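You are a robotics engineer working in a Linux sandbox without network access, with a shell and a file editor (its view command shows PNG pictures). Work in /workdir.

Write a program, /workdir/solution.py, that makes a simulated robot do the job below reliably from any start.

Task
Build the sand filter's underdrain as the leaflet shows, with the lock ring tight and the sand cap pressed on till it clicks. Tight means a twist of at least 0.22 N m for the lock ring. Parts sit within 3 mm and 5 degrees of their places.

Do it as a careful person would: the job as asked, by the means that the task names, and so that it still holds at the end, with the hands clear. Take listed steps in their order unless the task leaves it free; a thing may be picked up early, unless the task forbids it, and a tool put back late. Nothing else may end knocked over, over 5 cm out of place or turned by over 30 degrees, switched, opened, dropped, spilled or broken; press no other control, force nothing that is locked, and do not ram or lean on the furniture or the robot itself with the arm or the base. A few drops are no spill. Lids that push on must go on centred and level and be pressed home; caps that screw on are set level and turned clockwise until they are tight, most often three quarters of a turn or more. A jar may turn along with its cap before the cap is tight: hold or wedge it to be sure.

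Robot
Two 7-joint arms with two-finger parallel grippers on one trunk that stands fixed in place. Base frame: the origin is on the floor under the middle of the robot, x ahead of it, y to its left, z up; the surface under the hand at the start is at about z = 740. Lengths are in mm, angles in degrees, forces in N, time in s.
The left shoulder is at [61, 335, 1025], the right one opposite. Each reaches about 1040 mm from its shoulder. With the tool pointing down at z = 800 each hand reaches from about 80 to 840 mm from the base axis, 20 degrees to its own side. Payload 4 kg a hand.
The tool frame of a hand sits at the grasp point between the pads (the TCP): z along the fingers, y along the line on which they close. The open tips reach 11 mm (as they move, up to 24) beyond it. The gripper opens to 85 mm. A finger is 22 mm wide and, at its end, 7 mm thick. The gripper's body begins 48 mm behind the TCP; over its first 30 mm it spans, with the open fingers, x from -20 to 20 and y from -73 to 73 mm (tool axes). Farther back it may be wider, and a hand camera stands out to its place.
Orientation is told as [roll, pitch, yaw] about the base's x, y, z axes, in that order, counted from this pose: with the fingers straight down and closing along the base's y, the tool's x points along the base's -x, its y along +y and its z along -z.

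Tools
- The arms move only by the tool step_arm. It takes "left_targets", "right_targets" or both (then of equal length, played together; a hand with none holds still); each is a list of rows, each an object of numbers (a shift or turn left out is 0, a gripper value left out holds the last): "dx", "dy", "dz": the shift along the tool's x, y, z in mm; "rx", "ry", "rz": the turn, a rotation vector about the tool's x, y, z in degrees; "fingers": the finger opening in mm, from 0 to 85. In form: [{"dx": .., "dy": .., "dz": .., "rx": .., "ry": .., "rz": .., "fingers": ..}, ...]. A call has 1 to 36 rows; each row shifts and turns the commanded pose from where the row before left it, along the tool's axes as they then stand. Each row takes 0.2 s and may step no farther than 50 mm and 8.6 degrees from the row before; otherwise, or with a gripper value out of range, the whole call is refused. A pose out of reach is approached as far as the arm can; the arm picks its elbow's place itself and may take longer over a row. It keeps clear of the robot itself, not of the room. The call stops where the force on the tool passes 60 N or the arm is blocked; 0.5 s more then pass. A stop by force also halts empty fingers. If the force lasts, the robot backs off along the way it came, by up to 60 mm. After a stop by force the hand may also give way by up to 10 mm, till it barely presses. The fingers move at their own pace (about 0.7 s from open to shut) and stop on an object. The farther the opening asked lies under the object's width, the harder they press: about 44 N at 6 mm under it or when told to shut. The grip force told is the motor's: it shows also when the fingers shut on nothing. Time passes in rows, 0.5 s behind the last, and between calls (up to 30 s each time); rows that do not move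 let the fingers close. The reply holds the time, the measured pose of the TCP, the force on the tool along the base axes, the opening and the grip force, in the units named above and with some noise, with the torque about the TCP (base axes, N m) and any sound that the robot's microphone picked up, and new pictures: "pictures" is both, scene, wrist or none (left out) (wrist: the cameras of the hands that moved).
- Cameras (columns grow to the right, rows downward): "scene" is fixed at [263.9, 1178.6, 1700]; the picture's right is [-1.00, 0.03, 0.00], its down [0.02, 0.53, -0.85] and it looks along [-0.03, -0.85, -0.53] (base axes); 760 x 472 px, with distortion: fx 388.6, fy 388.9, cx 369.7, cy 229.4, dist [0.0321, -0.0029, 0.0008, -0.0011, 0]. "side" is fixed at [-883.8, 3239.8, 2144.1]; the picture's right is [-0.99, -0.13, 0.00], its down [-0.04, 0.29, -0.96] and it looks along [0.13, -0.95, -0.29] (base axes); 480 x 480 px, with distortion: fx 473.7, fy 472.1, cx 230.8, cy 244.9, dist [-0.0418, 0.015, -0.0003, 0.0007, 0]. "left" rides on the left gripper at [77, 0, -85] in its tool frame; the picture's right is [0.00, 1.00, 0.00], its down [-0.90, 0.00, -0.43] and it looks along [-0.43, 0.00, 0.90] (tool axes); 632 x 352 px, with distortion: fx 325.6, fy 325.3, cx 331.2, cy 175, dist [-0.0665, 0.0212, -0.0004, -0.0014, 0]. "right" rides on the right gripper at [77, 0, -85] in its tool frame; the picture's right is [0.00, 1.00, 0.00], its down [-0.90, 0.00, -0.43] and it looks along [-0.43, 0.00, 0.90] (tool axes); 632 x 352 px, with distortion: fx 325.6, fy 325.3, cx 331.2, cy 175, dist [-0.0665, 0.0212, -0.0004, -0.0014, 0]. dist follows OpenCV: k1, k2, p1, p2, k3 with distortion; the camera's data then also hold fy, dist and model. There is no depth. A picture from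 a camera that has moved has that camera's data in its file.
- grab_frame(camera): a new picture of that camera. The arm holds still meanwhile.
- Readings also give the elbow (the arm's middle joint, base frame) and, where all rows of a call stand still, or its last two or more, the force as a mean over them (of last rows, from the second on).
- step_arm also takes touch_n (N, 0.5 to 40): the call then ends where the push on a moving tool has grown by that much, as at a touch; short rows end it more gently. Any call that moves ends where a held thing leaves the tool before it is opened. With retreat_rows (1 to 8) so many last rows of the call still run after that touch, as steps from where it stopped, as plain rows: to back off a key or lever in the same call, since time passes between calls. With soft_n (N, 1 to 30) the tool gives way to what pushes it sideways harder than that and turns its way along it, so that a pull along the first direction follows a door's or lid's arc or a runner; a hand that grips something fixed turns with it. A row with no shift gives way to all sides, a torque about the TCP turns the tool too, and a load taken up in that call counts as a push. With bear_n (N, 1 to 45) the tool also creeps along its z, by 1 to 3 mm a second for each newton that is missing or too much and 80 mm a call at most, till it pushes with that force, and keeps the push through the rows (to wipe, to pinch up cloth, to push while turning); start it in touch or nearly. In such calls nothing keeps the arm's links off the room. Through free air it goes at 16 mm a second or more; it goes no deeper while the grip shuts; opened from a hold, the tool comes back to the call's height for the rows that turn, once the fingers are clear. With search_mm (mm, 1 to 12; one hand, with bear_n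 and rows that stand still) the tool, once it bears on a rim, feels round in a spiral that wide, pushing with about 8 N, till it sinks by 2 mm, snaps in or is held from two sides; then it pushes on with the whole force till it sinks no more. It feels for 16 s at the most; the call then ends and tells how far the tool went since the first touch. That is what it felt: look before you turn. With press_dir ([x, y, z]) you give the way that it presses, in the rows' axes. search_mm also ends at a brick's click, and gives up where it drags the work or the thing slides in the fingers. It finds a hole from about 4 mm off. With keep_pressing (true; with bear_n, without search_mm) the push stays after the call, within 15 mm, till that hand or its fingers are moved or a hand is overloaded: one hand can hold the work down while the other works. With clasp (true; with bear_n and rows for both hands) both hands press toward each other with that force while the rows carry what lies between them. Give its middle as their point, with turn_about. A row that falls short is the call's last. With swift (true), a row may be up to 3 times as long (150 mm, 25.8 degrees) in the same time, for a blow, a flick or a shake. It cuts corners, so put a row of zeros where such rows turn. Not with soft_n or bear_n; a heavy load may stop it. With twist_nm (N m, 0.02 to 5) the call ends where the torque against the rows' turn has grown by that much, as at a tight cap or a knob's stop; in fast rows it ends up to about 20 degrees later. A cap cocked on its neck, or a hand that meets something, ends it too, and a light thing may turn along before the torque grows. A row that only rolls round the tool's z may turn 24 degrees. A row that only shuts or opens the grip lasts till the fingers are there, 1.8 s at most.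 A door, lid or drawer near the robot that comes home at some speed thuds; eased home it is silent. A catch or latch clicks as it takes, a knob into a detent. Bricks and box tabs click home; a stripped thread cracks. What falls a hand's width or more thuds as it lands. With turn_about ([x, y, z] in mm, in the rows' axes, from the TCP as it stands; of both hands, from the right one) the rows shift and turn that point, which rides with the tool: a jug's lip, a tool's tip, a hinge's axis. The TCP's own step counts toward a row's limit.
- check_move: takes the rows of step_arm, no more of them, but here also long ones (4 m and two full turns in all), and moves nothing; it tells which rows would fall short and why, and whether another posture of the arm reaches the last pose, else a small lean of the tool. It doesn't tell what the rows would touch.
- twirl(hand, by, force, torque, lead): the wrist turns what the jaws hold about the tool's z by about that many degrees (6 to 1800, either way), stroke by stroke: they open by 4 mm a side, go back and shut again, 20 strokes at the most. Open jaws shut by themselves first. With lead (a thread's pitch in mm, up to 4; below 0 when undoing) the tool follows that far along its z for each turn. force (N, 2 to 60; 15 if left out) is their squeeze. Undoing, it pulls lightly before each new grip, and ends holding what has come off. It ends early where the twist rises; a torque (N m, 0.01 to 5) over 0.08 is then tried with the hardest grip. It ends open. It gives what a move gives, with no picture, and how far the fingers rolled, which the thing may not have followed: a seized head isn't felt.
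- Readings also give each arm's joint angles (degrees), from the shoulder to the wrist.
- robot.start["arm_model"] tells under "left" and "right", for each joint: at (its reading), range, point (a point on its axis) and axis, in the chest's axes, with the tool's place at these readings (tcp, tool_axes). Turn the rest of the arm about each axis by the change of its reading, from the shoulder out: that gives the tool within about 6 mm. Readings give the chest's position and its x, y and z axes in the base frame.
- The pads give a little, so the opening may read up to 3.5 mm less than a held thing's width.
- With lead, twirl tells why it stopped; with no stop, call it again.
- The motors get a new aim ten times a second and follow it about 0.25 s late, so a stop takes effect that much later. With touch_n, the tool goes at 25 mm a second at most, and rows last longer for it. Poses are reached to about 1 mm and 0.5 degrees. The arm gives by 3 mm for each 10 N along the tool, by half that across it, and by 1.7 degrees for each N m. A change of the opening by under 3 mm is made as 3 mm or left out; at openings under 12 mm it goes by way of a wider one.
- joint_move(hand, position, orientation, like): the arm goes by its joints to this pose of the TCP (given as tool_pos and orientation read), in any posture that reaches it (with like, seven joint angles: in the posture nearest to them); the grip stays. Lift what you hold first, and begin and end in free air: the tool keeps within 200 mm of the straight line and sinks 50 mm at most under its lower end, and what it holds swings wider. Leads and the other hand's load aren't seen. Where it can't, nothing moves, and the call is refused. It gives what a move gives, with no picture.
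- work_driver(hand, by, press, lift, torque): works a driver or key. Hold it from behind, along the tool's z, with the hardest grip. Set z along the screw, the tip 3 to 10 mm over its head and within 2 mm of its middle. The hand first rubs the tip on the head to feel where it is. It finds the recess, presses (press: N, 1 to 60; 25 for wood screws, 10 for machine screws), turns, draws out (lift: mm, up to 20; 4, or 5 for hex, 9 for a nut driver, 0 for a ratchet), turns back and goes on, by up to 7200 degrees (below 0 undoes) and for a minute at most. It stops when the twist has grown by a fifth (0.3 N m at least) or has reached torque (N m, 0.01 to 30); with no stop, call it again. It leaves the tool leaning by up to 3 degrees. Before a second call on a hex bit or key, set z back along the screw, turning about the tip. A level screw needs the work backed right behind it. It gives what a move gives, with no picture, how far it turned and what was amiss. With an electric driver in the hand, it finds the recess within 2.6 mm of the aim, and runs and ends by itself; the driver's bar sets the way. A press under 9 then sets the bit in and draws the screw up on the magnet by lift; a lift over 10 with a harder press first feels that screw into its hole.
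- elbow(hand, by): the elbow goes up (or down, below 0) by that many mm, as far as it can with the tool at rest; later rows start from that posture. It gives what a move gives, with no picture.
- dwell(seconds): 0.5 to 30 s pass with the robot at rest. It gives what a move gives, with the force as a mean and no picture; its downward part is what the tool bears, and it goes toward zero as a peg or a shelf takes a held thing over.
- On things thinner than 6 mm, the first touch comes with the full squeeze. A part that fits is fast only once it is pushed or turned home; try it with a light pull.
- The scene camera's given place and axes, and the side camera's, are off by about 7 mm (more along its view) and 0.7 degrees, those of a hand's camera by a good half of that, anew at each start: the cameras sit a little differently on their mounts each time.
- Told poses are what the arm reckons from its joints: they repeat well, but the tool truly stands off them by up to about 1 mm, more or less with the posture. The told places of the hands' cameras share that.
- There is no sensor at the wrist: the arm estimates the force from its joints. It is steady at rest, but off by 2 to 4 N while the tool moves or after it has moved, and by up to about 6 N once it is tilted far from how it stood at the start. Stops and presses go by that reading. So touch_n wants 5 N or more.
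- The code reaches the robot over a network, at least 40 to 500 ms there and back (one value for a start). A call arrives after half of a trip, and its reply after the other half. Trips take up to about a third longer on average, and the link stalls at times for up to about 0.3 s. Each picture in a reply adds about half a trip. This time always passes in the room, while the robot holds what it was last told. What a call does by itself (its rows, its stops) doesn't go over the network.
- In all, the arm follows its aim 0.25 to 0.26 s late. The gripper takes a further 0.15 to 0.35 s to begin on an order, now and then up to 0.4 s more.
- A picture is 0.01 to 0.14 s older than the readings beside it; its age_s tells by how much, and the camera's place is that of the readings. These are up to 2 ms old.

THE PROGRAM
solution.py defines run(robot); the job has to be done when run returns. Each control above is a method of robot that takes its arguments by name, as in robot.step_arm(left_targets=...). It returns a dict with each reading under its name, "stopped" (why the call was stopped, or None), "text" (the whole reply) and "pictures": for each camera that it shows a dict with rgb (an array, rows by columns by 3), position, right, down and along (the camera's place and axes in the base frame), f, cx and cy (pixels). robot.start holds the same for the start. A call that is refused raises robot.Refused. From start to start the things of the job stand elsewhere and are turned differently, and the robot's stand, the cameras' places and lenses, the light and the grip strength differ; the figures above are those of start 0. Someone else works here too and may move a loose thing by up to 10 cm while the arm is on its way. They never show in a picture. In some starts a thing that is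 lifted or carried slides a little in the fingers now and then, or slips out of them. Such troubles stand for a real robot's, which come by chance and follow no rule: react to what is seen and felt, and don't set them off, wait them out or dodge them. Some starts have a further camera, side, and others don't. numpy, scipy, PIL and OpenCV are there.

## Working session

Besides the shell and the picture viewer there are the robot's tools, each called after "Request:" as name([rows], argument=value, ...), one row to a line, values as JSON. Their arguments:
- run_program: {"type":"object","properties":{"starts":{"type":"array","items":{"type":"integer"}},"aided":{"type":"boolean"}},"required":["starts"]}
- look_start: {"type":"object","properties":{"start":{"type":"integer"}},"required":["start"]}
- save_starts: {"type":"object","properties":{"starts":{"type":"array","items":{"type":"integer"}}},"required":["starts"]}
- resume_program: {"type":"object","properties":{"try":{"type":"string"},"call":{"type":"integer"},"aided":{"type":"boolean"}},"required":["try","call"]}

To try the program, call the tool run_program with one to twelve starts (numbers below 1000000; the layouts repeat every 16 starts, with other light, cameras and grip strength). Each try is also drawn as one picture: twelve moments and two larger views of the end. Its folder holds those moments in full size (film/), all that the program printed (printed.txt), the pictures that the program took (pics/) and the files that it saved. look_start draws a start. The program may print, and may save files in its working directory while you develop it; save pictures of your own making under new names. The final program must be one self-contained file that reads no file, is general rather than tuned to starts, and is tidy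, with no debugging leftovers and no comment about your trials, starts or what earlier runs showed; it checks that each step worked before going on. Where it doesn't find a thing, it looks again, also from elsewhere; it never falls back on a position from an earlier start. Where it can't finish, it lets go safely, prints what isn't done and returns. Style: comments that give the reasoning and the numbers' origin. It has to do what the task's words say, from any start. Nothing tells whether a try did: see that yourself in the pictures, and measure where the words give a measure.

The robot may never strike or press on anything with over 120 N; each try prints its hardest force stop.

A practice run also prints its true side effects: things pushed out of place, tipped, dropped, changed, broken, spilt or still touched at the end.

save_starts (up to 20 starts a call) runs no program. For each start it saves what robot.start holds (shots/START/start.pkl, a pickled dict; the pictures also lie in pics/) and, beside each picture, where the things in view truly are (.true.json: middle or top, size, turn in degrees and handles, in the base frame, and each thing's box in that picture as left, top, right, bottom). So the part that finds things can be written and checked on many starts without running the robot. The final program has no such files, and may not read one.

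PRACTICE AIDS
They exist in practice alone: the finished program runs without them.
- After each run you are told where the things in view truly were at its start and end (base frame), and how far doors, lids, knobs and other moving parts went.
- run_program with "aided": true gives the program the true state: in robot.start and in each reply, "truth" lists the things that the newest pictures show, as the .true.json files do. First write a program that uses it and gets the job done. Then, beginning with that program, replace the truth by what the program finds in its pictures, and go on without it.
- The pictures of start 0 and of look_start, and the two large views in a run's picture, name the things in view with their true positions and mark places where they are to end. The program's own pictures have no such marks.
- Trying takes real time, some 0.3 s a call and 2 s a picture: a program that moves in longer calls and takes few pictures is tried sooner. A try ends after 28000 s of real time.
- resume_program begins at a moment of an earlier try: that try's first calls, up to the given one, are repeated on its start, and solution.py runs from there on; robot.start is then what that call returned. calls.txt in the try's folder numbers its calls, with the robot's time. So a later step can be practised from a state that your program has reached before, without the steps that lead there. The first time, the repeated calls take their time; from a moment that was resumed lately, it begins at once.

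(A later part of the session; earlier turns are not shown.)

```bash
cd /workdir && cat src/40_vision.py
```

```text
# ---------------------------------------------------------------------------
# Seeing. Only the hand cameras are used: the fixed ones may stand metres away.
# ---------------------------------------------------------------------------

# The hand camera's given place and axes (right, down, along) in the tool frame.
GIVEN_MOUNT = pose((77, 0, -85), turn(Y * -25.5) @ turn(Z * 90))


def tip_reach(opening):
    """How far the finger tips stand beyond the TCP: they swing on links 57 long (11 open, 24 shut)."""
    return np.sqrt(57.1 ** 2 - (opening / 2 - 4.9) ** 2) - 32.5


def finger_blocks(opening):
    """Corners of the convex blocks of both fingers that show in the hand's picture."""
    tip, y = tip_reach(opening), opening / 2
    blocks = [[(11, y, tip), (11, y + 7, tip), (11, y, tip - 38), (11, y + 7, tip - 38)],
              [(8, y + 7, tip - 6), (8, y + 13, tip - 6), (8, y + 7, tip - 38), (8, y + 15, tip - 38)],
              [(17, y + 1, tip - 37), (17, y + 14, tip - 37), (12, y + 34, tip - 45), (12, y + 45, -55), (20, y / 2, -55)]]
    return [np.array([(front * x, side * y, z) for x, y, z in block for front in (-1, 1)])
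            for block in blocks for side in (-1, 1)]


def colour_classes(rgb):
    """Each pixel's colour class, and the table's brightness.

    Light and colour cast differ, so colours are taken as log ratios to the teal table's.
    Each limit lies about midway between the two classes that it parts."""
    log = np.log(cv2.GaussianBlur(rgb, (0, 0), 0.9) + 6)
    red, blue, bright = log[..., 0] - log[..., 1], log[..., 2] - log[..., 1], log[..., 1]
    table = (red < -0.17) & (red > -0.55) & (np.abs(blue) < 0.14) & (bright > 4.1)
    base = (-0.36, -0.02, 4.75)
    if table.sum() > 3000:
        base = np.median(red[table]), np.median(blue[table]), np.percentile(bright[table], 60)
    red, blue, bright = red - base[0], blue - base[1], bright - base[2]
    classes = np.select(
        [(red < -0.3) & (bright > 0.15), blue > 0.25, (blue < -0.13) & (red < 0.03), (blue < -0.35) & (blue < -1.15 * red),
         (red > 0.55) & (blue < -0.4 * red), red > 0.6, (bright < -0.62) & (red > 0.12), bright < -1.05,
         (red > 0.18) & (blue > 0.022), red > 0.18],
        [HIDDEN, BLUE, GREEN, YELLOW, ORANGE, RED, BLACK, BLACK, GREY, WHITE], TEAL)      # the first is pool water
    return classes.astype(np.uint8), float(np.exp(base[2]))


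class Picture:
    """A hand camera's picture with the pose of the tool that carried it."""

    def __init__(self, data, tool, opening, mount):
        self.data = data #D
        self.tool = tool
        self.lens = np.array([[data["f"], 0, data["cx"]], [0, data.get("fy", data["f"]), data["cy"]], [0, 0, 1]])
        self.dist = np.array(data.get("dist", np.zeros(5)), float)
        rgb = np.asarray(data["rgb"], np.float32)
        self.classes, brightness = colour_classes(rgb)
        self.rgb = cv2.GaussianBlur(rgb, (0, 0), 0.6) * (120 / brightness)
        self.height, self.width = self.classes.shape
        self.mount_at(mount)
        fingers = np.zeros_like(self.classes)
        for block in finger_blocks(opening):
            cv2.fillConvexPoly(fingers, cv2.convexHull(self.project(carry(tool, block)).astype(np.int32)), 1)
        # 4 mm of mounting error shifts the fingers by 11 px until the mount has been measured.
        margin = 27 if mount is GIVEN_MOUNT else 7
        self.classes[cv2.dilate(fingers, np.ones((margin, margin))) > 0] = HIDDEN

    def mount_at(self, mount):
        self.camera = self.tool @ mount
        self.eye = self.camera[:3, 3]

    def project(self, points):
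        local = (points - self.eye) @ self.camera[:3, :3]
        # The lens formula holds inside the picture only, so what lies far outside is pinned there.
        x, y = np.clip(local[..., :2] / np.maximum(local[..., 2:], 1.0), -2, 2).T
        k1, k2, p1, p2, k3 = self.dist
        rr = x * x + y * y
        gain = 1 + rr * (k1 + rr * (k2 + rr * k3))
        bent = np.array([x * gain + 2 * p1 * x * y + p2 * (rr + 2 * x * x),
                         y * gain + p1 * (rr + 2 * y * y) + 2 * p2 * x * y]).T
        return bent * np.diag(self.lens)[:2] + self.lens[:2, 2]

    def on_plane(self, pixels, point, normal=Z):
        """Where the rays through these pixels meet a plane."""
        flat = cv2.undistortPoints(np.array(pixels, float).reshape(-1, 1, 2), self.lens, self.dist)[:, 0]
        rays = np.column_stack([flat, np.ones(len(flat))]) @ self.camera[:3, :3].T
        return self.eye + rays * (np.dot(point - self.eye, normal) / (rays @ normal))[:, None]

    def class_at(self, pixels):
        u, v = np.round(pixels).astype(int).T
        inside = (u >= 2) & (v >= 2) & (u < self.width - 2) & (v < self.height - 2)
        return np.where(inside, self.classes[v * inside, u * inside], HIDDEN)

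    def scale(self, point):
        """Pixels per mm at this point, or at each of these."""
        return self.lens[0, 0] / np.maximum((point - self.eye) @ self.camera[:3, 2], 30.0)

    def stencil(self, kind, at):
        """The thing's silhouette as a small mask, and that mask's upper left corner."""
        pixels = self.project(carry(at, kind.mesh.points))
        corner = np.floor(pixels.min(0)).astype(int)
        mask = np.zeros((np.ceil(pixels.max(0)).astype(int) - corner + 1)[::-1], np.uint8)
        faces = kind.mesh.faces[kind.mesh.facing(carry(inverse(at), self.eye))]
        for face in ((pixels - corner) * 16).astype(np.int32)[faces]:
            cv2.fillConvexPoly(mask, face, 1, shift=4)
        return mask, corner

    def silhouette(self, kind, at):
        mask, corner = self.stencil(kind, at)
        return cut(mask, -corner, (self.height, self.width)) > 0

    def may_show(self, thing):
        return bool((self.class_at(self.project(thing.cloud[::5])) != HIDDEN).any())

    def edges(self, kind, at, reach, others=()):
        """Look for the thing's edges within reach pixels of where the pose puts them.

        For each edge point in view: the point, the pixels that it crosses its edge by per mm of shift, how far off
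        the picture's edge lies, that edge's weight, how much edge the point stands for, and whether it is a contour."""
        eye = carry(inverse(at), self.eye)
        spacing = max(1.5, 3 / self.scale(carry(at, kind.middle)))
        points, along, contour = kind.mesh.outline(eye, spacing)
        use = ~kind.mesh.hides(eye, points)
        total = max(np.sum(contour & use), 1)
        points, along = carry(at, points), along @ at[:3, :3].T
        pixels = self.project(points)
        across = (self.project(points + 0.05 * along) - pixels) @ [[0, 1], [-1, 0]]
        length = np.maximum(np.linalg.norm(across, axis=1), 1e-9)
        across /= length[:, None]
        use &= self.class_at(pixels) != HIDDEN
        for other in others:
            near = use & (distance_to_line(other.middle, self.eye, points) < other.kind.size)
            if near.any():
                back = inverse(other.pose)
                use[near] = ~other.kind.mesh.hides(carry(back, self.eye), carry(back, points[near]), 1.5)
        points, pixels, across, contour = points[use], pixels[use], across[use], contour[use]
        if not use.any():
            return Edges(points, points, *np.zeros((3, 0)), contour, 0.0)
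        steps = np.arange(-reach - 1, reach + 1.1, 0.5)
        colours = 0
        for aside in (-1, 0, 1):                # three lines side by side, against the grain
            line = (pixels + aside * across @ [[0, 1], [-1, 0]])[:, None] + steps[:, None] * across[:, None]
            colours += cv2.remap(self.rgb, line.astype(np.float32), None, cv2.INTER_LINEAR,
                                 borderMode=cv2.BORDER_REPLICATE) / 3
        slope = np.linalg.norm(colours[:, 2:] - colours[:, :-2], axis=2)
        before, here, after, steps = slope[:, :-2], slope[:, 1:-1], slope[:, 2:], steps[2:-2]
        merit = np.minimum(here, 18) * np.exp(-(steps / reach) ** 2) * ((here > before) & (here >= after))
        best = np.arange(len(merit)), merit.argmax(1)
        bend = np.minimum(before[best] - 2 * here[best] + after[best], -1e-6)
        offset = steps[best[1]] + np.clip(0.25 * (before[best] - after[best]) / bend, -0.25, 0.25)
        # Grain alone makes slopes of up to 3 grey levels a pixel; a clear edge makes 10 or more.
        weight = np.clip((here[best] - 3) / 7, 0, 1) * (merit[best] > 0)
        gain = np.column_stack([np.sum((self.project(points + 0.05 * e) - pixels) * across, 1) / 0.05 for e in (X, Y, Z)])
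        span = 0.5 + 0.5 * length[use] / 0.05 / self.scale(carry(at, kind.middle))
        return Edges(points, gain, offset, weight, span, contour, contour.sum() / total)


Edges = namedtuple("Edges", "points gain offset weight span contour share")
# support: the part of the contour in view that lies on an edge; share: the part that is in view.
Fit = namedtuple("Fit", "pose support share")


def best_fit(fits):
    return max(fits, key=lambda fit: fit.support)


def cut(image, corner, shape, fill=0):
    """A window of an image that may reach over its border."""
    shift = np.array([[1, 0, -corner[0]], [0, 1, -corner[1]]], float)
    return cv2.warpAffine(image, shift, (int(shape[1]), int(shape[0])), flags=cv2.INTER_NEAREST, borderValue=fill)


def distance_to_line(point, start, ends):
    rays = ends - start
    along = np.clip(rays @ (point - start) / np.sum(rays * rays, 1), 0, 1)
    return np.linalg.norm(start + along[:, None] * rays - point, axis=1)


def motion_gain(edges, frame):
    """Pixels of edge shift for each mm along and each degree about the axes of a frame."""
    gain, arm = edges.gain @ frame[:3, :3], carry(inverse(frame), edges.points)
    return np.hstack([gain, np.radians(np.cross(arm, gain))])


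def moved(p, frame, motion):
    return frame @ pose(motion[:3], turn(motion[3:])) @ inverse(frame) @ p


def robust(edges, reach):
    """Weights that let stray edges count little."""
    return edges.weight * edges.span * np.where(edges.contour, 1.0, 0.5) / (1 + (edges.offset / (0.3 * reach)) ** 2)


# How far a fit may move a thing, as shifts and turns; 0 holds it.
ON_TABLE = (20, 20, 0, 0, 0, 20)
FREE = (10, 10, 10, 10, 10, 10)
PROPPED = (6, 6, 1.5, 5, 5, 5)                  # one picture tells little of the height
WIDE = (5, 4, 3, 2, 1.5, 1.5)                   # pixels searched in each round of a fit from a rough start


def refine(pictures, kind, at, freedom=ON_TABLE, axes=np.eye(3), others=(), reaches=(4, 3, 2, 1.5, 1.5)):
    """Move a thing until its edges lie on the pictures' edges."""
    freedom, total = np.array(freedom, float), np.zeros(6)
    if not kind.period:                         # a round thing's turn about its axis doesn't show
        freedom[3:] *= np.abs(at[:3, 2] @ axes) < 0.97
    for reach in reaches:
        frame = pose(carry(at, kind.middle), axes)
        found = [picture.edges(kind, at, reach, others) for picture in pictures]
        gain = np.vstack([motion_gain(e, frame) for e in found]) * freedom
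        offset = np.concatenate([e.offset for e in found])
        # Neighbouring edge points err together, so each counts as a fifth of a measurement.
        weight = np.concatenate([robust(e, reach) for e in found]) * 0.2
        step = np.linalg.solve(gain.T @ (gain * weight[:, None]) + np.eye(6), gain.T @ (weight * offset) - total)
        total += step
        at = moved(at, frame, step * freedom)
    return judge(pictures, kind, at, others)


def judge(pictures, kind, at, others=()):
    """How well the pictures bear out this pose. An edge counts within 1 px or 0.5 mm."""
    hits, count, share = 0.0, 0, 0.0
    for picture in pictures:
        e = picture.edges(kind, at, max(1.0, 0.5 * picture.scale(carry(at, kind.middle))) + 1, others)
        near = np.abs(e.offset) < np.maximum(1.0, 0.5 * picture.scale(e.points))
        hits += np.sum(np.minimum(2 * e.weight, 1) * e.span * e.contour * near)
        count += np.sum(e.span * e.contour)
        share = max(share, e.share)
    return Fit(at, hits / max(count, 1), share)


def evidence(picture, kind, taken=None):
    """What each pixel says for a thing covering it: its colour is for it, bare table against it."""
    votes = np.full(10, -0.3, np.float32)
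    votes[TEAL], votes[HIDDEN] = -1, 0
    if kind.colour in (WHITE, GREY):
        votes[[WHITE, GREY, BLACK]] = 0.3, 0.3, 0       # these two hues lie close, and slots look black
    votes[kind.colour] = 1
    votes = votes[picture.classes]
    if kind is BASKET:                                  # the table shows between its slats
        votes = cv2.morphologyEx(votes, cv2.MORPH_CLOSE, np.ones((11, 11)))
    if taken is not None:
        votes[taken] = np.minimum(votes[taken], -0.1).clip(-0.3)
    return votes


def slide(picture, kind, at, votes, window, normal=Z):
    """Shift a pose by up to window mm, square to normal, to where its silhouette gets the most votes."""
    middle = carry(at, kind.middle)
    mask, corner = picture.stencil(kind, at)
    pad = int(min(window * picture.scale(middle), 150)) + 1
    sums = cv2.matchTemplate(cut(votes, corner - pad, np.add(mask.shape, 2 * pad)), mask.astype(np.float32), cv2.TM_CCORR)
    v, u = np.indices(sums.shape) - pad
    best = np.argmax(sums - 0.02 * np.hypot(u, v))      # ties go to the smaller shift
    pixel = picture.project(middle[None]) + [u.flat[best], v.flat[best]]
    return sums.flat[best], shifted(at, picture.on_plane(pixel, middle, normal)[0] - middle)


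def coverage(picture, kind, at, votes):
    """The votes under a silhouette: their sum, and their mean over what is in view."""
    under = picture.silhouette(kind, at) & (picture.classes != HIDDEN)
    total = float(votes[under].sum())
    return total, total / max(under.sum(), 1)


def refind(pictures, kind, at, window, freedom=ON_TABLE, others=()):
    """Fit a thing that may lie up to window mm off this pose. Its silhouette changes with its place, so it is slid twice."""
    picture = max(pictures, key=lambda p: p.edges(kind, at, 1).share)
    votes = evidence(picture, kind)
    for reach in (window, 4):
        at = slide(picture, kind, at, votes, reach)[1]
    return refine(pictures, kind, at, freedom, others=others)


def right_way_round(pictures, fit, freedom, others):
    """This fit of a lateral, or a better one end for end. Its two octagons fit both ways, and only the knob tells."""
    turned = fit.pose @ pose(Z * 11.6, turn(X * 180))
    fits = fit, refine(pictures, LATERAL, turned, freedom, others=others), refind(pictures, LATERAL, turned, 12, freedom, others)
    return max(fits, key=lambda f: f.support + np.mean([coverage(p, LATERAL, f.pose, evidence(p, LATERAL))[1] for p in pictures]))


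def explain(picture, kinds, blob, taken, table, others=()):
    """The kind and resting pose that best account for a patch of colour: (merit, kind, fit) or None."""
    v, u = np.nonzero(blob)
    inner = np.argmin((u - u.mean()) ** 2 + (v - v.mean()) ** 2)
    pixel = (u.mean(), v.mean()) if len(kinds) == 1 else (u[inner], v[inner])
    trials = []
    for kind in kinds:
        votes = evidence(picture, kind, taken)
        for tilt in kind.tilts:
            lift = carry(kind.resting(np.zeros(3), tilt, 0), kind.middle)[2]
            place = picture.on_plane(pixel, Z * (table + lift))[0] - Z * lift
            if np.dot(place - picture.eye, picture.camera[:3, 2]) < 60 + lift:
                continue
            if tilt % 180:
                yaws = range(0, 360, 12 if kind.size > 45 else 30)
            else:
                yaws = range(0, max(kind.period, 1), 9)
            tried = [slide(picture, kind, kind.resting(place, tilt, yaw), votes, kind.size) for yaw in yaws]
            tried.sort(key=lambda t: -t[0])
            # The silhouette's shape changes with its place, so the best ones are slid once more.
            trials += [(*slide(picture, kind, at, votes, 8), kind, tilt, votes) for _, at in tried[:3]]
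    trials.sort(key=lambda t: -t[0])
    best = None
    for total, at, kind, tilt, votes in trials[:7]:
        if total < max(0.6 * trials[0][0], 30):
            break
        fit = refine([picture], kind, at, others=others)
        total, mean = coverage(picture, kind, fit.pose, votes)
        merit = total * fit.support * (1.0 if tilt == kind.tilts[0] else 0.85)
        if mean > 0.35 and fit.support > 0.55 and fit.share > 0.3 and (best is None or merit > best[0]):
            best = merit, kind, fit
    return best


def blobs(picture, colours, taken, table):
    """Unexplained patches of these colours, largest first. Plank joints and fringes are too thin to count."""
    mask = (np.isin(picture.classes, colours) & ~taken).astype(np.uint8)
    _, labels, stats, centres = cv2.connectedComponentsWithStats(cv2.morphologyEx(mask, cv2.MORPH_OPEN, np.ones((3, 3))))
    for i in np.argsort(-stats[1:, cv2.CC_STAT_AREA]) + 1:
        place = picture.on_plane(centres[i], Z * table)[0]
        if stats[i, cv2.CC_STAT_AREA] > max(40, 150 * picture.scale(place) ** 2):      # 150 mm2: a quarter of the cap
            yield labels == i


def grow(mask, pixels):
    return cv2.dilate(mask.astype(np.uint8), np.ones((2 * pixels + 1, 2 * pixels + 1))) > 0


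def detect(picture, kinds, taken, table, others=()):
    """Things of these kinds that rest on the table outside the taken pixels: a list of (kind, fit)."""
    found, taken, others = [], taken.copy(), list(others)
    for colours in ((RED,), (ORANGE,), (YELLOW,), (GREEN,), (BLUE,), (BLACK,), (WHITE, GREY)):
        matching = [kind for kind in kinds if kind.colour in colours]
        failed = np.zeros_like(taken)
        for _ in range(14 if matching else 0):
            blob = next(blobs(picture, colours, taken | failed, table), None)
            if blob is None:
                break
            best = explain(picture, matching, blob, taken, table, others)
            outline = None if best is None else grow(picture.silhouette(best[1], best[2].pose), 2)
            if best is None or not (outline & blob).any():
                failed |= blob
            if best is not None:
                found.append(best[1:])
                others.append(Thing(best[1], best[2].pose))
                taken |= outline
    return found


def hues(kind):
    return (WHITE, GREY) if kind.colour in (WHITE, GREY) else (kind.colour,)


def sightings(pictures, kind, takens, table):
    """Points where patches of the kind's colour in these pictures lie on one another's rays, likeliest first."""
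    masks = [cv2.GaussianBlur((np.isin(p.classes, hues(kind)) & ~taken).astype(np.float32), (0, 0), 9)
             for p, taken in zip(pictures, takens)]
    found = []
    for picture, taken in zip(pictures, takens):
        for blob in islice(blobs(picture, hues(kind), taken, table), 3):
            pixel = np.mean(np.nonzero(blob), 1)[::-1]
            ray = np.vstack([picture.on_plane(pixel, Z * (table + height)) for height in range(5, 230, 5)])
            votes = sum(cv2.remap(mask, p.project(ray)[None].astype(np.float32), None, cv2.INTER_LINEAR)[0]
                        for p, mask in zip(pictures, masks))
            found.append((votes.max(), ray[votes.argmax()]))
    return [point for _, point in sorted(found, key=lambda f: -f[0])]


def look_alikes(pictures, kind, fit, others):
    """Fits that this one may be mistaken for: end over end, or slid along where its edges have caught on slots."""
    changes = product((180, 0), (0, -4, 4, -8, 8)) if fit.support < 0.85 else [(180, 0)]
    starts = (fit.pose @ pose(kind.middle + Z * along, turn(X * over)) @ pose(-kind.middle) for over, along in changes)
    fits = [refine(pictures, kind, start, FREE, others=others, reaches=WIDE) for start in starts]
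    return [f for f in fits if Thing(kind, f.pose).tilt < max(kind.tilts) + 45]


def fit_anyhow(pictures, kind, point, takens, others):
    """Fits of a thing near a point, with its axis any way, in pictures from different sides."""
    votes = [evidence(picture, kind, taken) for picture, taken in zip(pictures, takens)]
    step, trials = 12 if kind.size > 45 else 20, []
    for tilt in np.linspace(0, max(kind.tilts), max(kind.tilts) // step + 1):
        for yaw in np.linspace(0, 360, int(360 / step * np.sin(np.radians(tilt))) + 1, endpoint=False):
            axes = turn(Z * yaw) @ turn(Y * tilt)
            at = pose(point - axes @ kind.middle, axes)
            totals, slid = zip(*(slide(p, kind, at, v, kind.size) for p, v in zip(pictures, votes)))
            # Each picture puts the middle on a ray; it is taken to lie where the rays come nearest.
            middles = [carry(s, kind.middle) for s in slid]
            across = [np.eye(3) - np.outer(r, r) for r in (unit(m - p.eye) for m, p in zip(middles, pictures))]
            shift = np.linalg.solve(sum(across) + 0.01 * np.eye(3), sum(a @ (m - point) for a, m in zip(across, middles)))
            trials.append((sum(totals), shifted(at, shift)))
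    poses = [at for _, at in sorted(trials, key=lambda t: -t[0])[:40]]
    poses.sort(key=lambda at: -sum(coverage(p, kind, at, v)[0] for p, v in zip(pictures, votes)))
    fits = [refine(pictures, kind, at, FREE, others=others, reaches=WIDE) for at in poses[:8]]
    for _ in range(2):
        fits += look_alikes(pictures, kind, best_fit(fits), others)
    return [f for f in fits
            if f.share > 0.35 and np.mean([coverage(p, kind, f.pose, v)[1] for p, v in zip(pictures, votes)]) > 0.1]


def off_table(picture):
    """Pixels beyond the table top, which is convex: floor and pool are no parts."""
    teal = cv2.morphologyEx((picture.classes == TEAL).astype(np.uint8), cv2.MORPH_OPEN, np.ones((7, 7)))
    top = np.zeros_like(teal)
    if teal.any():
        cv2.fillConvexPoly(top, cv2.convexHull(cv2.findNonZero(teal)), 1)
    return top == 0
```

```bash
cd /workdir && cat src/80_job.py
```

```text
# ---------------------------------------------------------------------------
# The job.
# ---------------------------------------------------------------------------

STAR = 134.0                                    # from the hub's axis to the laterals' ends
WEDGE = 108.0                                   # from the hub's axis to where the laterals are held back
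THREAD, LEAD = 55.0, 3.0                        # where the lock ring meets its thread, and its travel in one turn
TIGHT = 0.32                                    # N m: the 0.22 asked for, with an ample margin
JUST_TIGHT = 0.26                               # where a weak grip gives no more: 0.22 and the reading's noise
# A lateral swings about its neck, 42 from its middle, and the neck has 0.75 of play:
# up to this angle its middle stays within the 3 mm allowed.
SKEW = 3.0
PATIENCE = 14                                   # steps in a row that may bring the job no further


def slots(hub):
    """The laterals' poses round a hub: knob inside the wall, collar outside, lying on the table."""
    return [hub @ pose(level(a) * (STAR - 50) + Z * 14, turn(Z * a) @ turn(Y * 90)) for a in range(0, 360, 45)]


def slot_tool(slot):
    """The tool pose that holds a lateral in a slot, with the camera over the hub."""
    return pose(slot[:3, 3] + Z * (tip_reach(LATERAL.width) - 11), tool_axes(heading(slot[:3, 2])))


class Job(Hands):
    def __init__(self, robot):
        super().__init__(robot)
        self.site = None                        # the hub's pose for the building
        self.tight = self.clicked = self.straight = False

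    def loose(self, *kinds):
        return [t for t in self.world.things if not t.built_in and t.kind in (kinds or PARTS)]

    def in_star(self, thing, centre):
        """In the way of a lateral or, if it is tall, of the hand that brings one."""
        spare = 45 if thing.cloud[:, 2].max() > self.world.table + 40 else 12
        return np.linalg.norm(thing.cloud[:, :2] - centre[:2], axis=1).min() < STAR + spare

    def choose_site(self):
        """A place that both hands reach, with room for the laterals and the fewest things to be cleared off it."""
        world, hub = self.world, self.world.one(HUB)
        fixed = [t for t in world.things if t.kind not in PARTS]
        places = [np.array([x, y, world.table]) for x in range(380, 640, 10) for y in range(-200, 201, 10)]
        best = np.inf, None
        for place in places:
            # The highest that a hand gets is over the pipe's top, or holding the pipe over the hub.
            top = pose(place + Z * 270, DOWN)
            # The left hand is to reach every notch; the farthest lies straight away from its shoulder.
            far = pose(place + level(heading(place - self.left.shoulder)) * (STAR - 50) + Z * 70, DOWN)
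            spans = [norm(self.left.wrist(far))] + [norm(arm.wrist(top)) for arm in self.arms]
            short = max(STAR + 10 - world.room_on_table(place), max(spans) - FARTHEST + 15)
            if short > 20 or any(self.in_star(t, place) for t in fixed):
                continue
            cost = max(short, 0) + norm(place - hub.pose[:3, 3]) / 1000 + abs(place[0] - 500) / 500 + abs(place[1]) / 500
            for thing in self.loose():
                if thing is not hub and self.in_star(thing, place):
                    under_hub = thing_clearance(HUB, pose(place), thing.cloud) < 15
                    cost += 2 if thing.kind is PIPE else 0.3 if thing.kind is LATERAL and not under_hub else 1
            if cost < best[0]:
                best = cost, place
        if best[1] is None:
            raise Setback("there is no room to build")
        # The last joint can't turn the camera toward the elbow, so no notch should point straight away from it.
        self.site = min((pose(best[1], turn(Z * yaw)) for yaw in range(0, 45, 3)),
                        key=lambda site: max(abs(self.left.twist(slot_tool(slot))) for slot in slots(site)))
        log('SITE', best[0], self.site[:3, 3], heading(self.site[:3, 0]), [round(self.left.twist(slot_tool(s))) for s in slots(self.site)]) #D

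    @staticmethod
    def can_put(arm, at, points, gap):
        thing, tool = arm.held, at @ inverse(arm.grip)
        return (arm.reaches(tool, 10) and arm.reaches(viewpoint(tool)) and abs(arm.twist(tool)) < 140
                and thing_clearance(thing.kind, at, points) >= gap
                and clearance(arm, tool, arm.opening + 14, points) >= gap / 2)

    def free_spot(self, arm, taker=None):
        """The nearest pose off the site where the held thing can be set down, and taken again from straight above.

        If the hand can't lean far enough to set it right, it goes as far as it can."""
        world, thing, kind, taker = self.world, arm.held, arm.held.kind, taker or arm
        points, centre = world.obstacles(but=[thing]), self.site[:3, 3]
        places = [np.array([x, y, world.table]) for x in range(300, 801, 20) for y in range(-600, 601, 20)]
        places = [p for p in places if world.room_on_table(p) > kind.size + 10 and norm(p - centre) > STAR]
        places.sort(key=lambda p: norm(p - thing.middle))
        rooms = [(p, np.linalg.norm(points[:, :2] - p[:2], axis=1).min()) for p in places]
        right, yaw = righting_pitch(kind, arm.grip[:3, 2]), yaw_of(arm.aim)

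        def put(place, pitch, spin=0):
            return kind.laid(place, tool_axes(yaw + spin, pitch) @ arm.grip[:3, :3])

        pitches = [p for p in np.linspace(right, 0, int(abs(right) / 2) + 1)
                   if headroom(arm, put(centre, p) @ inverse(arm.grip), arm.opening + 14) > 7]
        for pitch, gap in product(pitches[::5], (35, 20, 10)):
            for place in (p for p, room in rooms if room > kind.radius + gap):
                for spin in (0, 30, -30, 60, -60, 90, -90, 120, -120, 150, -150, 180):
                    at = put(place, pitch, spin)
                    if self.can_put(arm, at, points, gap):
                        there = Thing(kind, at)
                        there.settle(world.table)
                        again = next(usual_grasps(there, world.table))[1]
                        if (not self.in_star(there, centre + unit(place - centre) * 15)
                                and taker.reaches(again, 25) and (kind is not LATERAL or abs(taker.twist(again)) < 140)):
                            log('   spot', place, 'pitch', pitch, 'of', right, 'spin', spin, 'gap', gap) #D
                            return at
        raise Setback("there is no room to set the %s down" % kind.name)

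    def relocate(self, things, taker=None):
        """Move the first of these things that the fingers can get at to a free spot, or else what lies next to it."""
        first = things[0]
        neighbours = [t for t in self.loose() if norm(t.middle - first.middle) < t.kind.size + first.kind.size + 25]
        for thing in things + sorted(neighbours, key=lambda t: norm(t.middle - first.middle)):
            grasp, ready = self.any_grasp(thing), thing.ready(self.world.table)
            if grasp:
                arm = self.pick(thing, grasp)
                log('RELOCATE') #D
                self.set_down(arm, self.free_spot(arm, taker))
                if not ready:                   # how it has settled is looked at afresh
                    thing.doubt = 30.0
                return None
        return self.drag(first)

    def place_hub(self):
        hub = self.world.one(HUB)
        for thing in self.loose():
            if thing is not hub and self.in_star(thing, self.site[:3, 3]):
                if thing.kind is not LATERAL or thing_clearance(HUB, self.site, thing.cloud) < 12:
                    return self.relocate([thing])
        grasp = self.best_grasp(hub, usual_grasps)
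        if grasp is None:
            return self.relocate([hub])
        arm, points = self.pick(hub, grasp), self.world.obstacles(but=[hub])
        poses = sorted((self.site @ pose(rotation=turn(Z * a)) for a in range(0, 360, 45)),
                       key=lambda p: norm(turn_vector(p[:3, :3] @ hub.pose[:3, :3].T)))
        poses = [p for p in poses if self.can_put(arm, p, points, 8)]
        self.set_down(arm, poses[0] if poses else self.free_spot(arm))
        hub.built_in = bool(poses) and not hub.doubt and norm(hub.pose[:3, 3] - self.site[:3, 3]) < 10
        return None

    def built(self, kind):
        return next((t for t in self.world.all(kind) if t.built_in), None)

    def move_built(self, change):
        for thing in self.world.things:
            if thing.built_in:
                thing.pose = change @ thing.pose

    def refit(self, pictures, thing, kind=None):
        """Refit one built-in part, or a feature of it, and move all that is built in along with it."""
        kind, others = kind or thing.kind, self.world.others(thing)
        fit = refine(pictures, kind, thing.pose, others=others, reaches=(5, 3, 2, 1.5, 1.5))
        if fit.support < 0.6 and kind is thing.kind:
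            fit = best_fit([fit, refind(pictures, kind, thing.pose, 110, others=others)])
        change = fit.pose @ inverse(thing.pose)
        log('   refit', kind.name, fit.support, fit.share, fit.pose[:3, 3], 'moved', fit.pose[:3, 3] - thing.pose[:3, 3], heading(change[:3, 0])) #D
        if fit.support < 0.4:                   # the hub's black edges on black bring it down to 0.7 as it is
            raise Setback("the %s isn't where it was" % kind.name)
        self.move_built(change)
        if self.built(LATERAL):
            self.site = self.world.one(HUB).pose

    def find_hub(self, pictures):
        """The hub slides easily, so it is looked for each time, by the parts of it that still show."""
        hub = self.world.one(HUB)
        self.refit(pictures, self.built(LOCK) or self.built(COVER) or hub)
        if not self.built(LOCK) and not self.loose(LATERAL):
            self.refit(pictures, hub, MOUTH)    # what the next part goes over; the cover has a millimetre of play
        return hub

    def find_laterals(self, pictures):
        """Refit the laterals round the hub, and from their necks its turn. Returns those that were seen in a notch."""
        hub, laterals, seen = self.world.one(HUB), self.world.all(LATERAL), []
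        spokes = np.array([level(a) * r + Z * 20 for a in range(0, 360, 45) for r in range(60, 130, 8)])

        def white(yaw):
            points = carry(hub.pose, spokes @ turn(Z * yaw).T)
            return sum(np.isin(p.class_at(p.project(points)), (WHITE, GREY)).sum() for p in pictures)

        yaws = np.arange(-22.5, 22.5, 1.5)
        counts = np.array([white(yaw) for yaw in yaws])
        yaw = heading(sum(level(8 * a) for a in yaws[counts > 0.7 * counts.max()])) / 8
        hub.pose = hub.pose @ pose(rotation=turn(Z * yaw))
        for lateral, slot in zip(laterals, slots(hub.pose)):
            lateral.pose = slot
        for lateral in laterals:
            # It can swing by 6 degrees about its neck.
            starts = (lateral.pose @ pose(Z * -42, turn(X * skew)) @ pose(Z * 42) for skew in (0, -3, 3, -6, 6))
            others = self.world.others(lateral)
            fit = best_fit(refine(pictures, LATERAL, start, others=others) for start in starts)
            if fit.support > 0.65 and fit.share > 0.6 and right_way_round(pictures, fit, ON_TABLE, others) is fit:
                lateral.pose = fit.pose
                seen.append(lateral)
        if seen:
            necks = [heading(carry(inverse(hub.pose) @ t.pose, Z * -42)) for t in seen]
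            hub.pose = hub.pose @ pose(rotation=turn(Z * np.median(wrap(np.array(necks), 45))))
        log('   laterals', len(seen), heading(hub.pose[:3, 0]), [np.round(self.off_slot(t)[1:], 1) for t in seen]) #D
        return seen

    def off_slot(self, lateral):
        """The slot nearest to a lateral, and how many mm and degrees it lies off that."""
        slot = min(slots(self.world.one(HUB).pose), key=lambda s: norm(s[:3, 3] - lateral.middle))
        return slot, norm(lateral.middle - slot[:3, 3]), wrap(heading(lateral.axis) - heading(slot[:3, 2]))

    def slip_in(self, arm, slot):
        """Lower the held lateral into its notch. The wall has only 0.7 mm of play between collar and knob."""
        def at(up, out):
            return shifted(slot, Z * up + slot[:3, 2] * out) @ inverse(arm.grip)

        # The collar passes the wall first, well outside. Then the knob does, drawn inward.
        arm.settle(at(26, 1.5))
        way = (22, 1.5), (17, 1.5), (17, -0.2), (17, -0.2), (12, -0.2), (8, 0.2), (6, 0.7)
        stop = arm.follow([at(up, out) for up, out in way], touch_n=7)
        log('   mid', stop, (arm.held.middle - slot[:3, 3]) @ slot[:3, :3]) #D
        # The collar catches 3 mm over the table unless the knob is drawn up against the wall.
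        for out in (0.7, 1.5, 2.3) if not stop else ():
            arm.follow([at(5, out), at(2, out), at(-1, out), at(-4, out)], touch_n=7)
            log('   down', (arm.held.middle - slot[:3, 3]) @ slot[:3, :3], arm.force, arm.joints) #D
            if arm.held.middle[2] < slot[2, 3] + 1.8:
                return
        raise Setback("a lateral didn't go into its notch")

    def add_lateral(self):
        world, hub = self.world, self.world.one(HUB)
        free = [n for n, slot in enumerate(slots(hub.pose))
                if not any(t.built_in and norm(t.middle - slot[:3, 3]) < 20 for t in world.all(LATERAL))]

        def blockers(n, gap=6):
            slot = slots(hub.pose)[n]
            return [t for t in self.loose() if thing_clearance(LATERAL, slot, t.cloud) < gap
                    or gap_to_boxes(hand_boxes(LATERAL.width + 14), carry(inverse(slot_tool(slot)), t.cloud)) < gap]

        tools = [slot_tool(slot) for slot in slots(hub.pose)]
        able = [(arm, n) for arm in self.arms for n in free
                if arm.reaches(shifted(tools[n], Z * 40), -5) and abs(arm.twist(tools[n])) < 170]
        if not able:
            raise Setback("a notch is out of reach")
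        options = []
        for lateral in self.loose(LATERAL):
            grasps_by = {arm: self.best_grasp(lateral, usual_grasps, [arm], max_lean=0) for arm in self.arms}
            for arm, n in able:
                grasp = grasps_by[arm]
                if grasp and blockers(n) in ([], [lateral]):
                    cost = grasp.cost + abs(arm.twist(tools[n]) - arm.twist(grasp.tool)) / 60
                    options.append((cost - 30 * self.in_star(lateral, hub.middle), lateral, grasp, n))
        if not options:
            in_the_way = [t for n in free for t in blockers(n) if t.kind is not LATERAL]
            return self.relocate(in_the_way + self.loose(LATERAL), able[0][0])
        _, lateral, grasp, n = min(options, key=lambda option: option[0])
        arm = self.pick(lateral, grasp)
        log('INSERT', n, 'twist', arm.twist(slot_tool(slots(hub.pose)[n]))) #D
        self.travel(arm, shifted(tools[n], Z * 40))
        picture = self.look(arm)
        self.check_grip(arm, picture)
< truncated lines 253-415 >
...tred on its seat; in doubt, from three sides."""
        kind, step = thing.kind, np.copysign(70, arm.twist(arm.tool))
        thing.pose = self.seat_of(kind, height)
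        for spin in (0, step, step):
            if spin:
                self.travel(arm, arm.within_reach(pose(thing.middle, turn(Z * spin)) @ pose(-thing.middle) @ arm.aim))
            picture, others = arm.look(), self.world.others(thing)
            starts = thing.pose, slide(picture, kind, thing.pose, evidence(picture, kind), 5)[1]
            fit = best_fit(refine([picture], kind, start, FREE, others=others) for start in starts)
            log('   seated', fit.support, fit.share, fit.pose[:3, 3] - thing.pose[:3, 3], angle_between(fit.pose[:3, 2], thing.axis)) #D
            truth(thing.kind.name, 'filter hub') #D
            # Half of the pipe's outline lies against the white laterals, and the shield's is green on teal.
            if fit.support > {PIPE: 0.5, SHIELD: 0.62}.get(kind, 0.7) and self.on_seat(fit.pose, thing.pose):
                thing.built_in = True
                return
        thing.built_in, thing.doubt = False, 30.0
        raise Setback("the %s isn't on its seat" % kind.name)

    def add_part(self, thing):
        kind, seat = thing.kind, self.seat_of(thing.kind)
        if self.on_seat(thing.pose, seat):
            thing.pose, thing.built_in = seat, True
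            return None
        if kind is SEAL and norm((thing.middle - seat[:3, 3])[:2]) < 10 and thing.tilt < 35:    # it hangs on the spigot
            arm = self.use(self.working)
        else:
            lean = 90 if kind is PIPE else 0
            grasp = thing.ready(self.world.table) and self.best_grasp(thing, usual_grasps, max_lean=lean)
            if not grasp:                       # a leaning grasp only fetches it to where it can be taken upright
                return self.relocate([thing])
            arm = self.pick(thing, grasp)
            arm.sounds.clear()                  # the cap's click may come as soon as it is put on
            self.thread_on(arm)
            if kind is LOCK:                    # a third of a turn, so that it stays level when it is let go
                arm.nudge(-Z * 1.5)
                arm.roll(120, lead=LEAD, twist_nm=0.4)
            self.let_go(arm)
        if kind is SEAL:
            thing.pose = self.seat_of(SEAL)
            self.press_seal(arm)
        return self.confirm(arm, thing, THREAD - LEAD / 3 if kind is LOCK else None)

    def wedge(self, arm):
        """Stand the other hand's shut fingers between two laterals, leaning clear of this hand as it rolls."""
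        world, hub, helper = self.world, self.world.one(HUB), self.other(arm)
        things = world.obstacles()
        hand = box_cloud(hand_boxes(LOCK.width + 10), 30)
        swept = np.vstack([carry(arm.tool @ pose(rotation=turn(Z * a)), hand) for a in range(0, 360, 20)])
        best = np.inf, None
        for between in np.arange(22.5, 360, 45):
            out = hub.pose[:3, :3] @ level(between)
            side = angle_between(out, level(heading(helper.shoulder - hub.middle)) + helper.sign * Y)
            for lean in (30, 40) if side < 90 else ():
                for yaw in range(0, 360, 20):
                    axes = turn(np.cross(Z, out) * lean) @ tool_axes(yaw)
                    tool = pose(hub.pose[:3, 3] + out * WEDGE + Z * 11 - axes[:, 2] * tip_reach(0), axes)
                    way = (tool, backed(tool, 30), backed(tool, 60))
                    if all(helper.reaches(p, 5) and abs(helper.twist(p)) < 150 for p in way):
                        gap = min(headroom(helper, tool, 0), clearance(helper, tool, 0, swept) - 10,
                                  *(clearance(helper, p, 0, things) for p in way))
                        if gap > 4:
                            best = min(best, (side / 10 + lean / 10 - min(gap, 14), tool), key=lambda b: b[0])
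        if best[1] is None:
            raise Setback("there is no room to hold the hub")
        log('WEDGE', best[0], best[1][:3, 3] - hub.pose[:3, 3], to_rpy(best[1][:3, :3]), helper.twist(best[1])) #D
        self.travel(helper, backed(best[1], 60), fingers=0)
        self.expect(helper.go(best[1], 15, touch_n=8))
        helper.rest()
        return helper

    def screw_stroke(self, arm, ring, feel):
        """Grip the ring and turn it as far as the wrist goes, or till it is tight. Returns the greatest twist felt."""
        def screw(angle, **options):
            start = arm.tool
            stop = arm.roll(angle, lead=LEAD, **options)
            turned = wrap(heading((inverse(start) @ arm.tool)[:3, 0]) - angle / 2) + angle / 2
            ring.pose = shifted(ring.pose, -Z * LEAD / 360 * turned)
            return stop

        def to_go():
            return (ring.pose[2, 3] - self.world.table - LOCK.seat) / LEAD * 360

        arm.set_fingers(LOCK.width - 11)
        if arm.opening < LOCK.width - 6:
            raise Setback("the fingers didn't close on the lock ring")
        zero = feel()                           # the reading creeps by up to 0.1 N m, so it is counted from here
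        arm.nudge(-Z * 1.5)                     # about 3 N, to keep the thread in touch
        if to_go() > 35:
            screw(min(to_go() - 25, arm.room_to_roll(1)), twist_nm=0.6)
            if feel() - zero < TIGHT:
                zero = feel()
            elif to_go() > 360:
                raise Setback("the lock ring binds before it is down")
        log('   stroke', to_go(), arm.room_to_roll(1), zero, arm.tool[:3, 3], arm.reply['stopped']) #D
        # Once the star is held, each degree adds up to 0.26 N m, and a stop by torque would come too late.
        twists = [feel() - zero]
        while to_go() < 35 and arm.room_to_roll(1) > 5 and twists[-1] < TIGHT:
            self.expect(screw(1 if twists[-1] > 0.08 else 2 if to_go() > -90 else 4))
            twists.append(feel() - zero)
            log('   twist', to_go(), twists[-1], arm.reply[arm.side + '_torque'][2]) #D
            if max(twists[:-8], default=0) > max(0.15, *twists[-8:]):      # it grows no more: the pads slip
                break
        return max(twists)

    def tighten(self):
        """Screw the lock ring down in strokes while the other hand holds the star back and feels the twist."""
        hub, ring, arm = self.built(HUB), self.built(LOCK), self.use(self.working)

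        def over_ring(yaw):
            return pose(ring.pose[:3, 3] + Z * (LOCK.tips + tip_reach(LOCK.width)), tool_axes(yaw))

        yaw = min(range(0, 360, 10), key=lambda a: abs(arm.twist(over_ring(a)) + 140))
        self.travel(arm, viewpoint(over_ring(yaw)), fingers=LOCK.width + 12)
        picture = arm.look()
        self.find_hub([picture])
        self.find_laterals([picture])
        self.come_down(arm, over_ring(yaw))
        helper = self.wedge(arm)
        lever, twist = carry(helper.tool, Z * 18) - hub.pose[:3, 3], 0.0

        def feel():
            """A resting arm's force reading is steady, unlike the torque reading of the turning one."""
            return np.cross(arm.reply[helper.side + "_force"], lever)[2] / 1000

        for stroke in range(9):                 # four or five strokes make the three turns
            twist = max(twist, self.screw_stroke(arm, ring, feel))
            if twist >= (TIGHT if stroke < 6 else JUST_TIGHT):
                print("The lock ring holds a twist of %.2f N m." % twist)
                return self.release_ring(arm, ring)
            arm.set_fingers(LOCK.width + 11)
            height = max(over_ring(0)[2, 3], arm.tool[2, 3] - 3)
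            self.expect(arm.go(pose((*arm.tool[:2, 3], height), tool_axes(yaw_of(arm.tool)))))
            self.expect(arm.roll(-arm.room_to_roll(-1)))
        raise Setback("the lock ring doesn't get tight")

    def release_ring(self, arm, ring):
        helper = self.other(arm)
        self.expect(arm.roll(-4))               # takes the load off the other hand
        self.expect(helper.go(backed(helper.aim, 70)))
        self.park(helper)
        # The laterals have 6 degrees of play and trail when the hub turns. Turned on till all
        # of them trail, and then back by just over half of that play, they point straight out.
        arm.roll(14, 3)
        arm.roll(-4.7, 1)
        self.move_built(pose(np.append(arm.tool[:2, 3] - ring.pose[:2, 3], 0)))
        arm.hold(ring, ring.pose)
        self.let_go(arm)
        ring.pose = self.seat_of(LOCK, LOCK.seat)
        picture = arm.look()
        self.find_hub([picture])
        self.find_laterals([picture])
        self.tight = True
        truth('lateral', 'filter hub', 'lock') #D

    def press_cap(self):
        """Press on the cap's top with the shut fingers, harder and harder, till it is heard to click."""
        arm, cap = self.use(self.working), self.built(CAP)
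        tool = pose(carry(cap.pose, Z * CAP.length) + Z * tip_reach(0), tool_axes(yaw_of(arm.aim)))
        self.travel(arm, backed(tool, 12), fingers=0)
        arm.settle(backed(tool, 8), 0.6)
        if self.lower(arm, 16) > 13:
            raise Setback("the fingers didn't meet the cap")
        for push in (15, 25, 35, 45):
            if not self.heard_click():
                arm.follow([arm.aim] * 8, bear_n=push)
                log('   press', push, arm.tool[2, 3] - tip_reach(0) - self.world.table, arm.force, arm.sounds) #D
        if not self.heard_click():
            arm.nudge(-Z * 16, step=2)          # the arm gives 3 mm for each 10 N: up to about 53 N
        self.clicked = self.heard_click()
        self.expect(arm.go(viewpoint(arm.aim)))
        self.confirm(arm, cap)
        if not self.clicked:
            raise Setback("the cap didn't click")

    def heard_click(self):
        return any(re.search("snap|click", sound) for sound in self.working.sounds)

    def straighten(self, lateral):
        """Straddle a lateral near its end and shut the fingers to just over its width, in line with its notch."""
        slot, points = self.off_slot(lateral)[0], self.world.obstacles(but=[lateral])
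        tips = carry(slot, Z * 22) - Z * 7
        for arm in sorted(self.arms, key=lambda a: a is not self.working):
            for pitch in (0, 10, 20):           # the camera points outward, and the hand may lean away from the basket
                axes = tool_axes(heading(slot[:3, 2]) + 180, pitch)
                tool = pose(tips - axes[:, 2] * tip_reach(LATERAL.width), axes)
                way = (tool, backed(tool, 25), backed(tool, 50))
                if all(arm.reaches(p) and abs(arm.twist(p)) < 160 and clearance(arm, p, 50, points) > 8 for p in way):
                    self.travel(self.use(arm), backed(tool, 50), fingers=50)
                    self.come_down(arm, tool)
                    arm.set_fingers(LATERAL.width + 1.5)
                    arm.set_fingers(LATERAL.width + 14)
                    return self.expect(arm.go(backed(tool, 50), 15))
        raise Setback("the fingers can't get at a crooked lateral")

    def inspect(self):
        """Look at the finished work, and set crooked laterals straight."""
        pictures = self.look_at_work()
        self.find_hub(pictures)
        seen = self.find_laterals(pictures)
        truth('lateral', 'filter hub', 'lock', 'cover', 'seal', 'pipe', 'basket', 'shield', 'cap') #D
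        crooked = [t for t in seen if abs(self.off_slot(t)[2]) > SKEW]
        for lateral in crooked:
            self.straighten(lateral)
        if len(seen) < 8:
            raise Setback("only %d laterals are seen in their places" % len(seen))
        self.straight = not crooked

    def next_step(self):
        if not self.prepared:
            return self.prepare()
        if self.working and self.working.flipped:
            self.park(self.working)
        if self.world.missing():
            return self.search()
        if self.site is None:
            return self.choose_site()
        due = min(self.loose(), key=lambda t: PARTS.index(t.kind), default=None)
        fallen = [t for t in self.loose() if not t.ready(self.world.table) and (t is not due or t.kind in (HUB, LATERAL))]
        if fallen:
            return self.relocate(fallen)
        if self.loose(HUB):
            return self.place_hub()
        if self.loose(LATERAL):
            return self.add_lateral()
        if self.built(LOCK) and not self.tight:
            return self.tighten()
        if due:
            return self.add_part(due)
        if not self.clicked:
            return self.press_cap()
        return self.inspect()

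    def recover(self):
        """After a setback: both hands clear, and what is still held set down on a free spot."""
        for arm in sorted(self.arms, key=lambda a: a is self.working):
            self.withdraw(arm)
            if arm is not self.working or arm.flipped:
                self.park(arm)
            if arm.held is not None:
                self.set_down(arm, self.free_spot(arm))
            elif arm is self.working:
                self.look(arm)

    def left_to_do(self):
        todo = ["build in: " + t.kind.name for t in self.loose()] + ["find: " + kind.name for kind in self.world.missing()]
        checks = ((self.tight, "tighten the lock ring"), (self.clicked, "press the cap on"),
                  (self.straight, "check the laterals"))
        return todo + [text for done, text in checks if not done]

    @staticmethod
    def attempt(step, *arguments):
        """Whether a step went through. Whatever stops it, the hands still have to be cleared afterwards."""
        try:
            step(*arguments)
        except Exception as why:
            print("Setback:", why)
            log('SETBACK', why if isinstance(why, Setback) else __import__('traceback').format_exc()) #D
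            return False
        return True

    def build(self):
        """Take step after step, until the job is done or gets no further."""
        shortest, idle, well = np.inf, 0, True
        while self.left_to_do() and idle < PATIENCE:
            well = (well or self.attempt(self.recover)) and self.attempt(self.next_step)
            left = len(self.left_to_do())
            shortest, idle = min(left, shortest), 0 if left < shortest else idle + 1
            mark(self) #D
        if not well:
            self.attempt(self.recover)

    def give_up(self, arm):
        """Lower what a hand still holds onto whatever is under it, and let go."""
        arm.nudge(-Z * (arm.held.cloud[:, 2].min() - self.world.table), touch_n=7)
        self.let_go(arm)

    def finish(self):
        """Leave the hands empty and clear of the work."""
        for arm in sorted(self.arms, key=lambda a: a is self.working):
            if arm.held is not None:
                self.attempt(self.give_up, arm)
            self.attempt(self.park, arm)


def run(robot):
    job = Job(robot)
    job.build()
    job.finish()
    todo = job.left_to_do()
    print("Not done: " + "; ".join(todo) if todo else "The underdrain is built.")
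```

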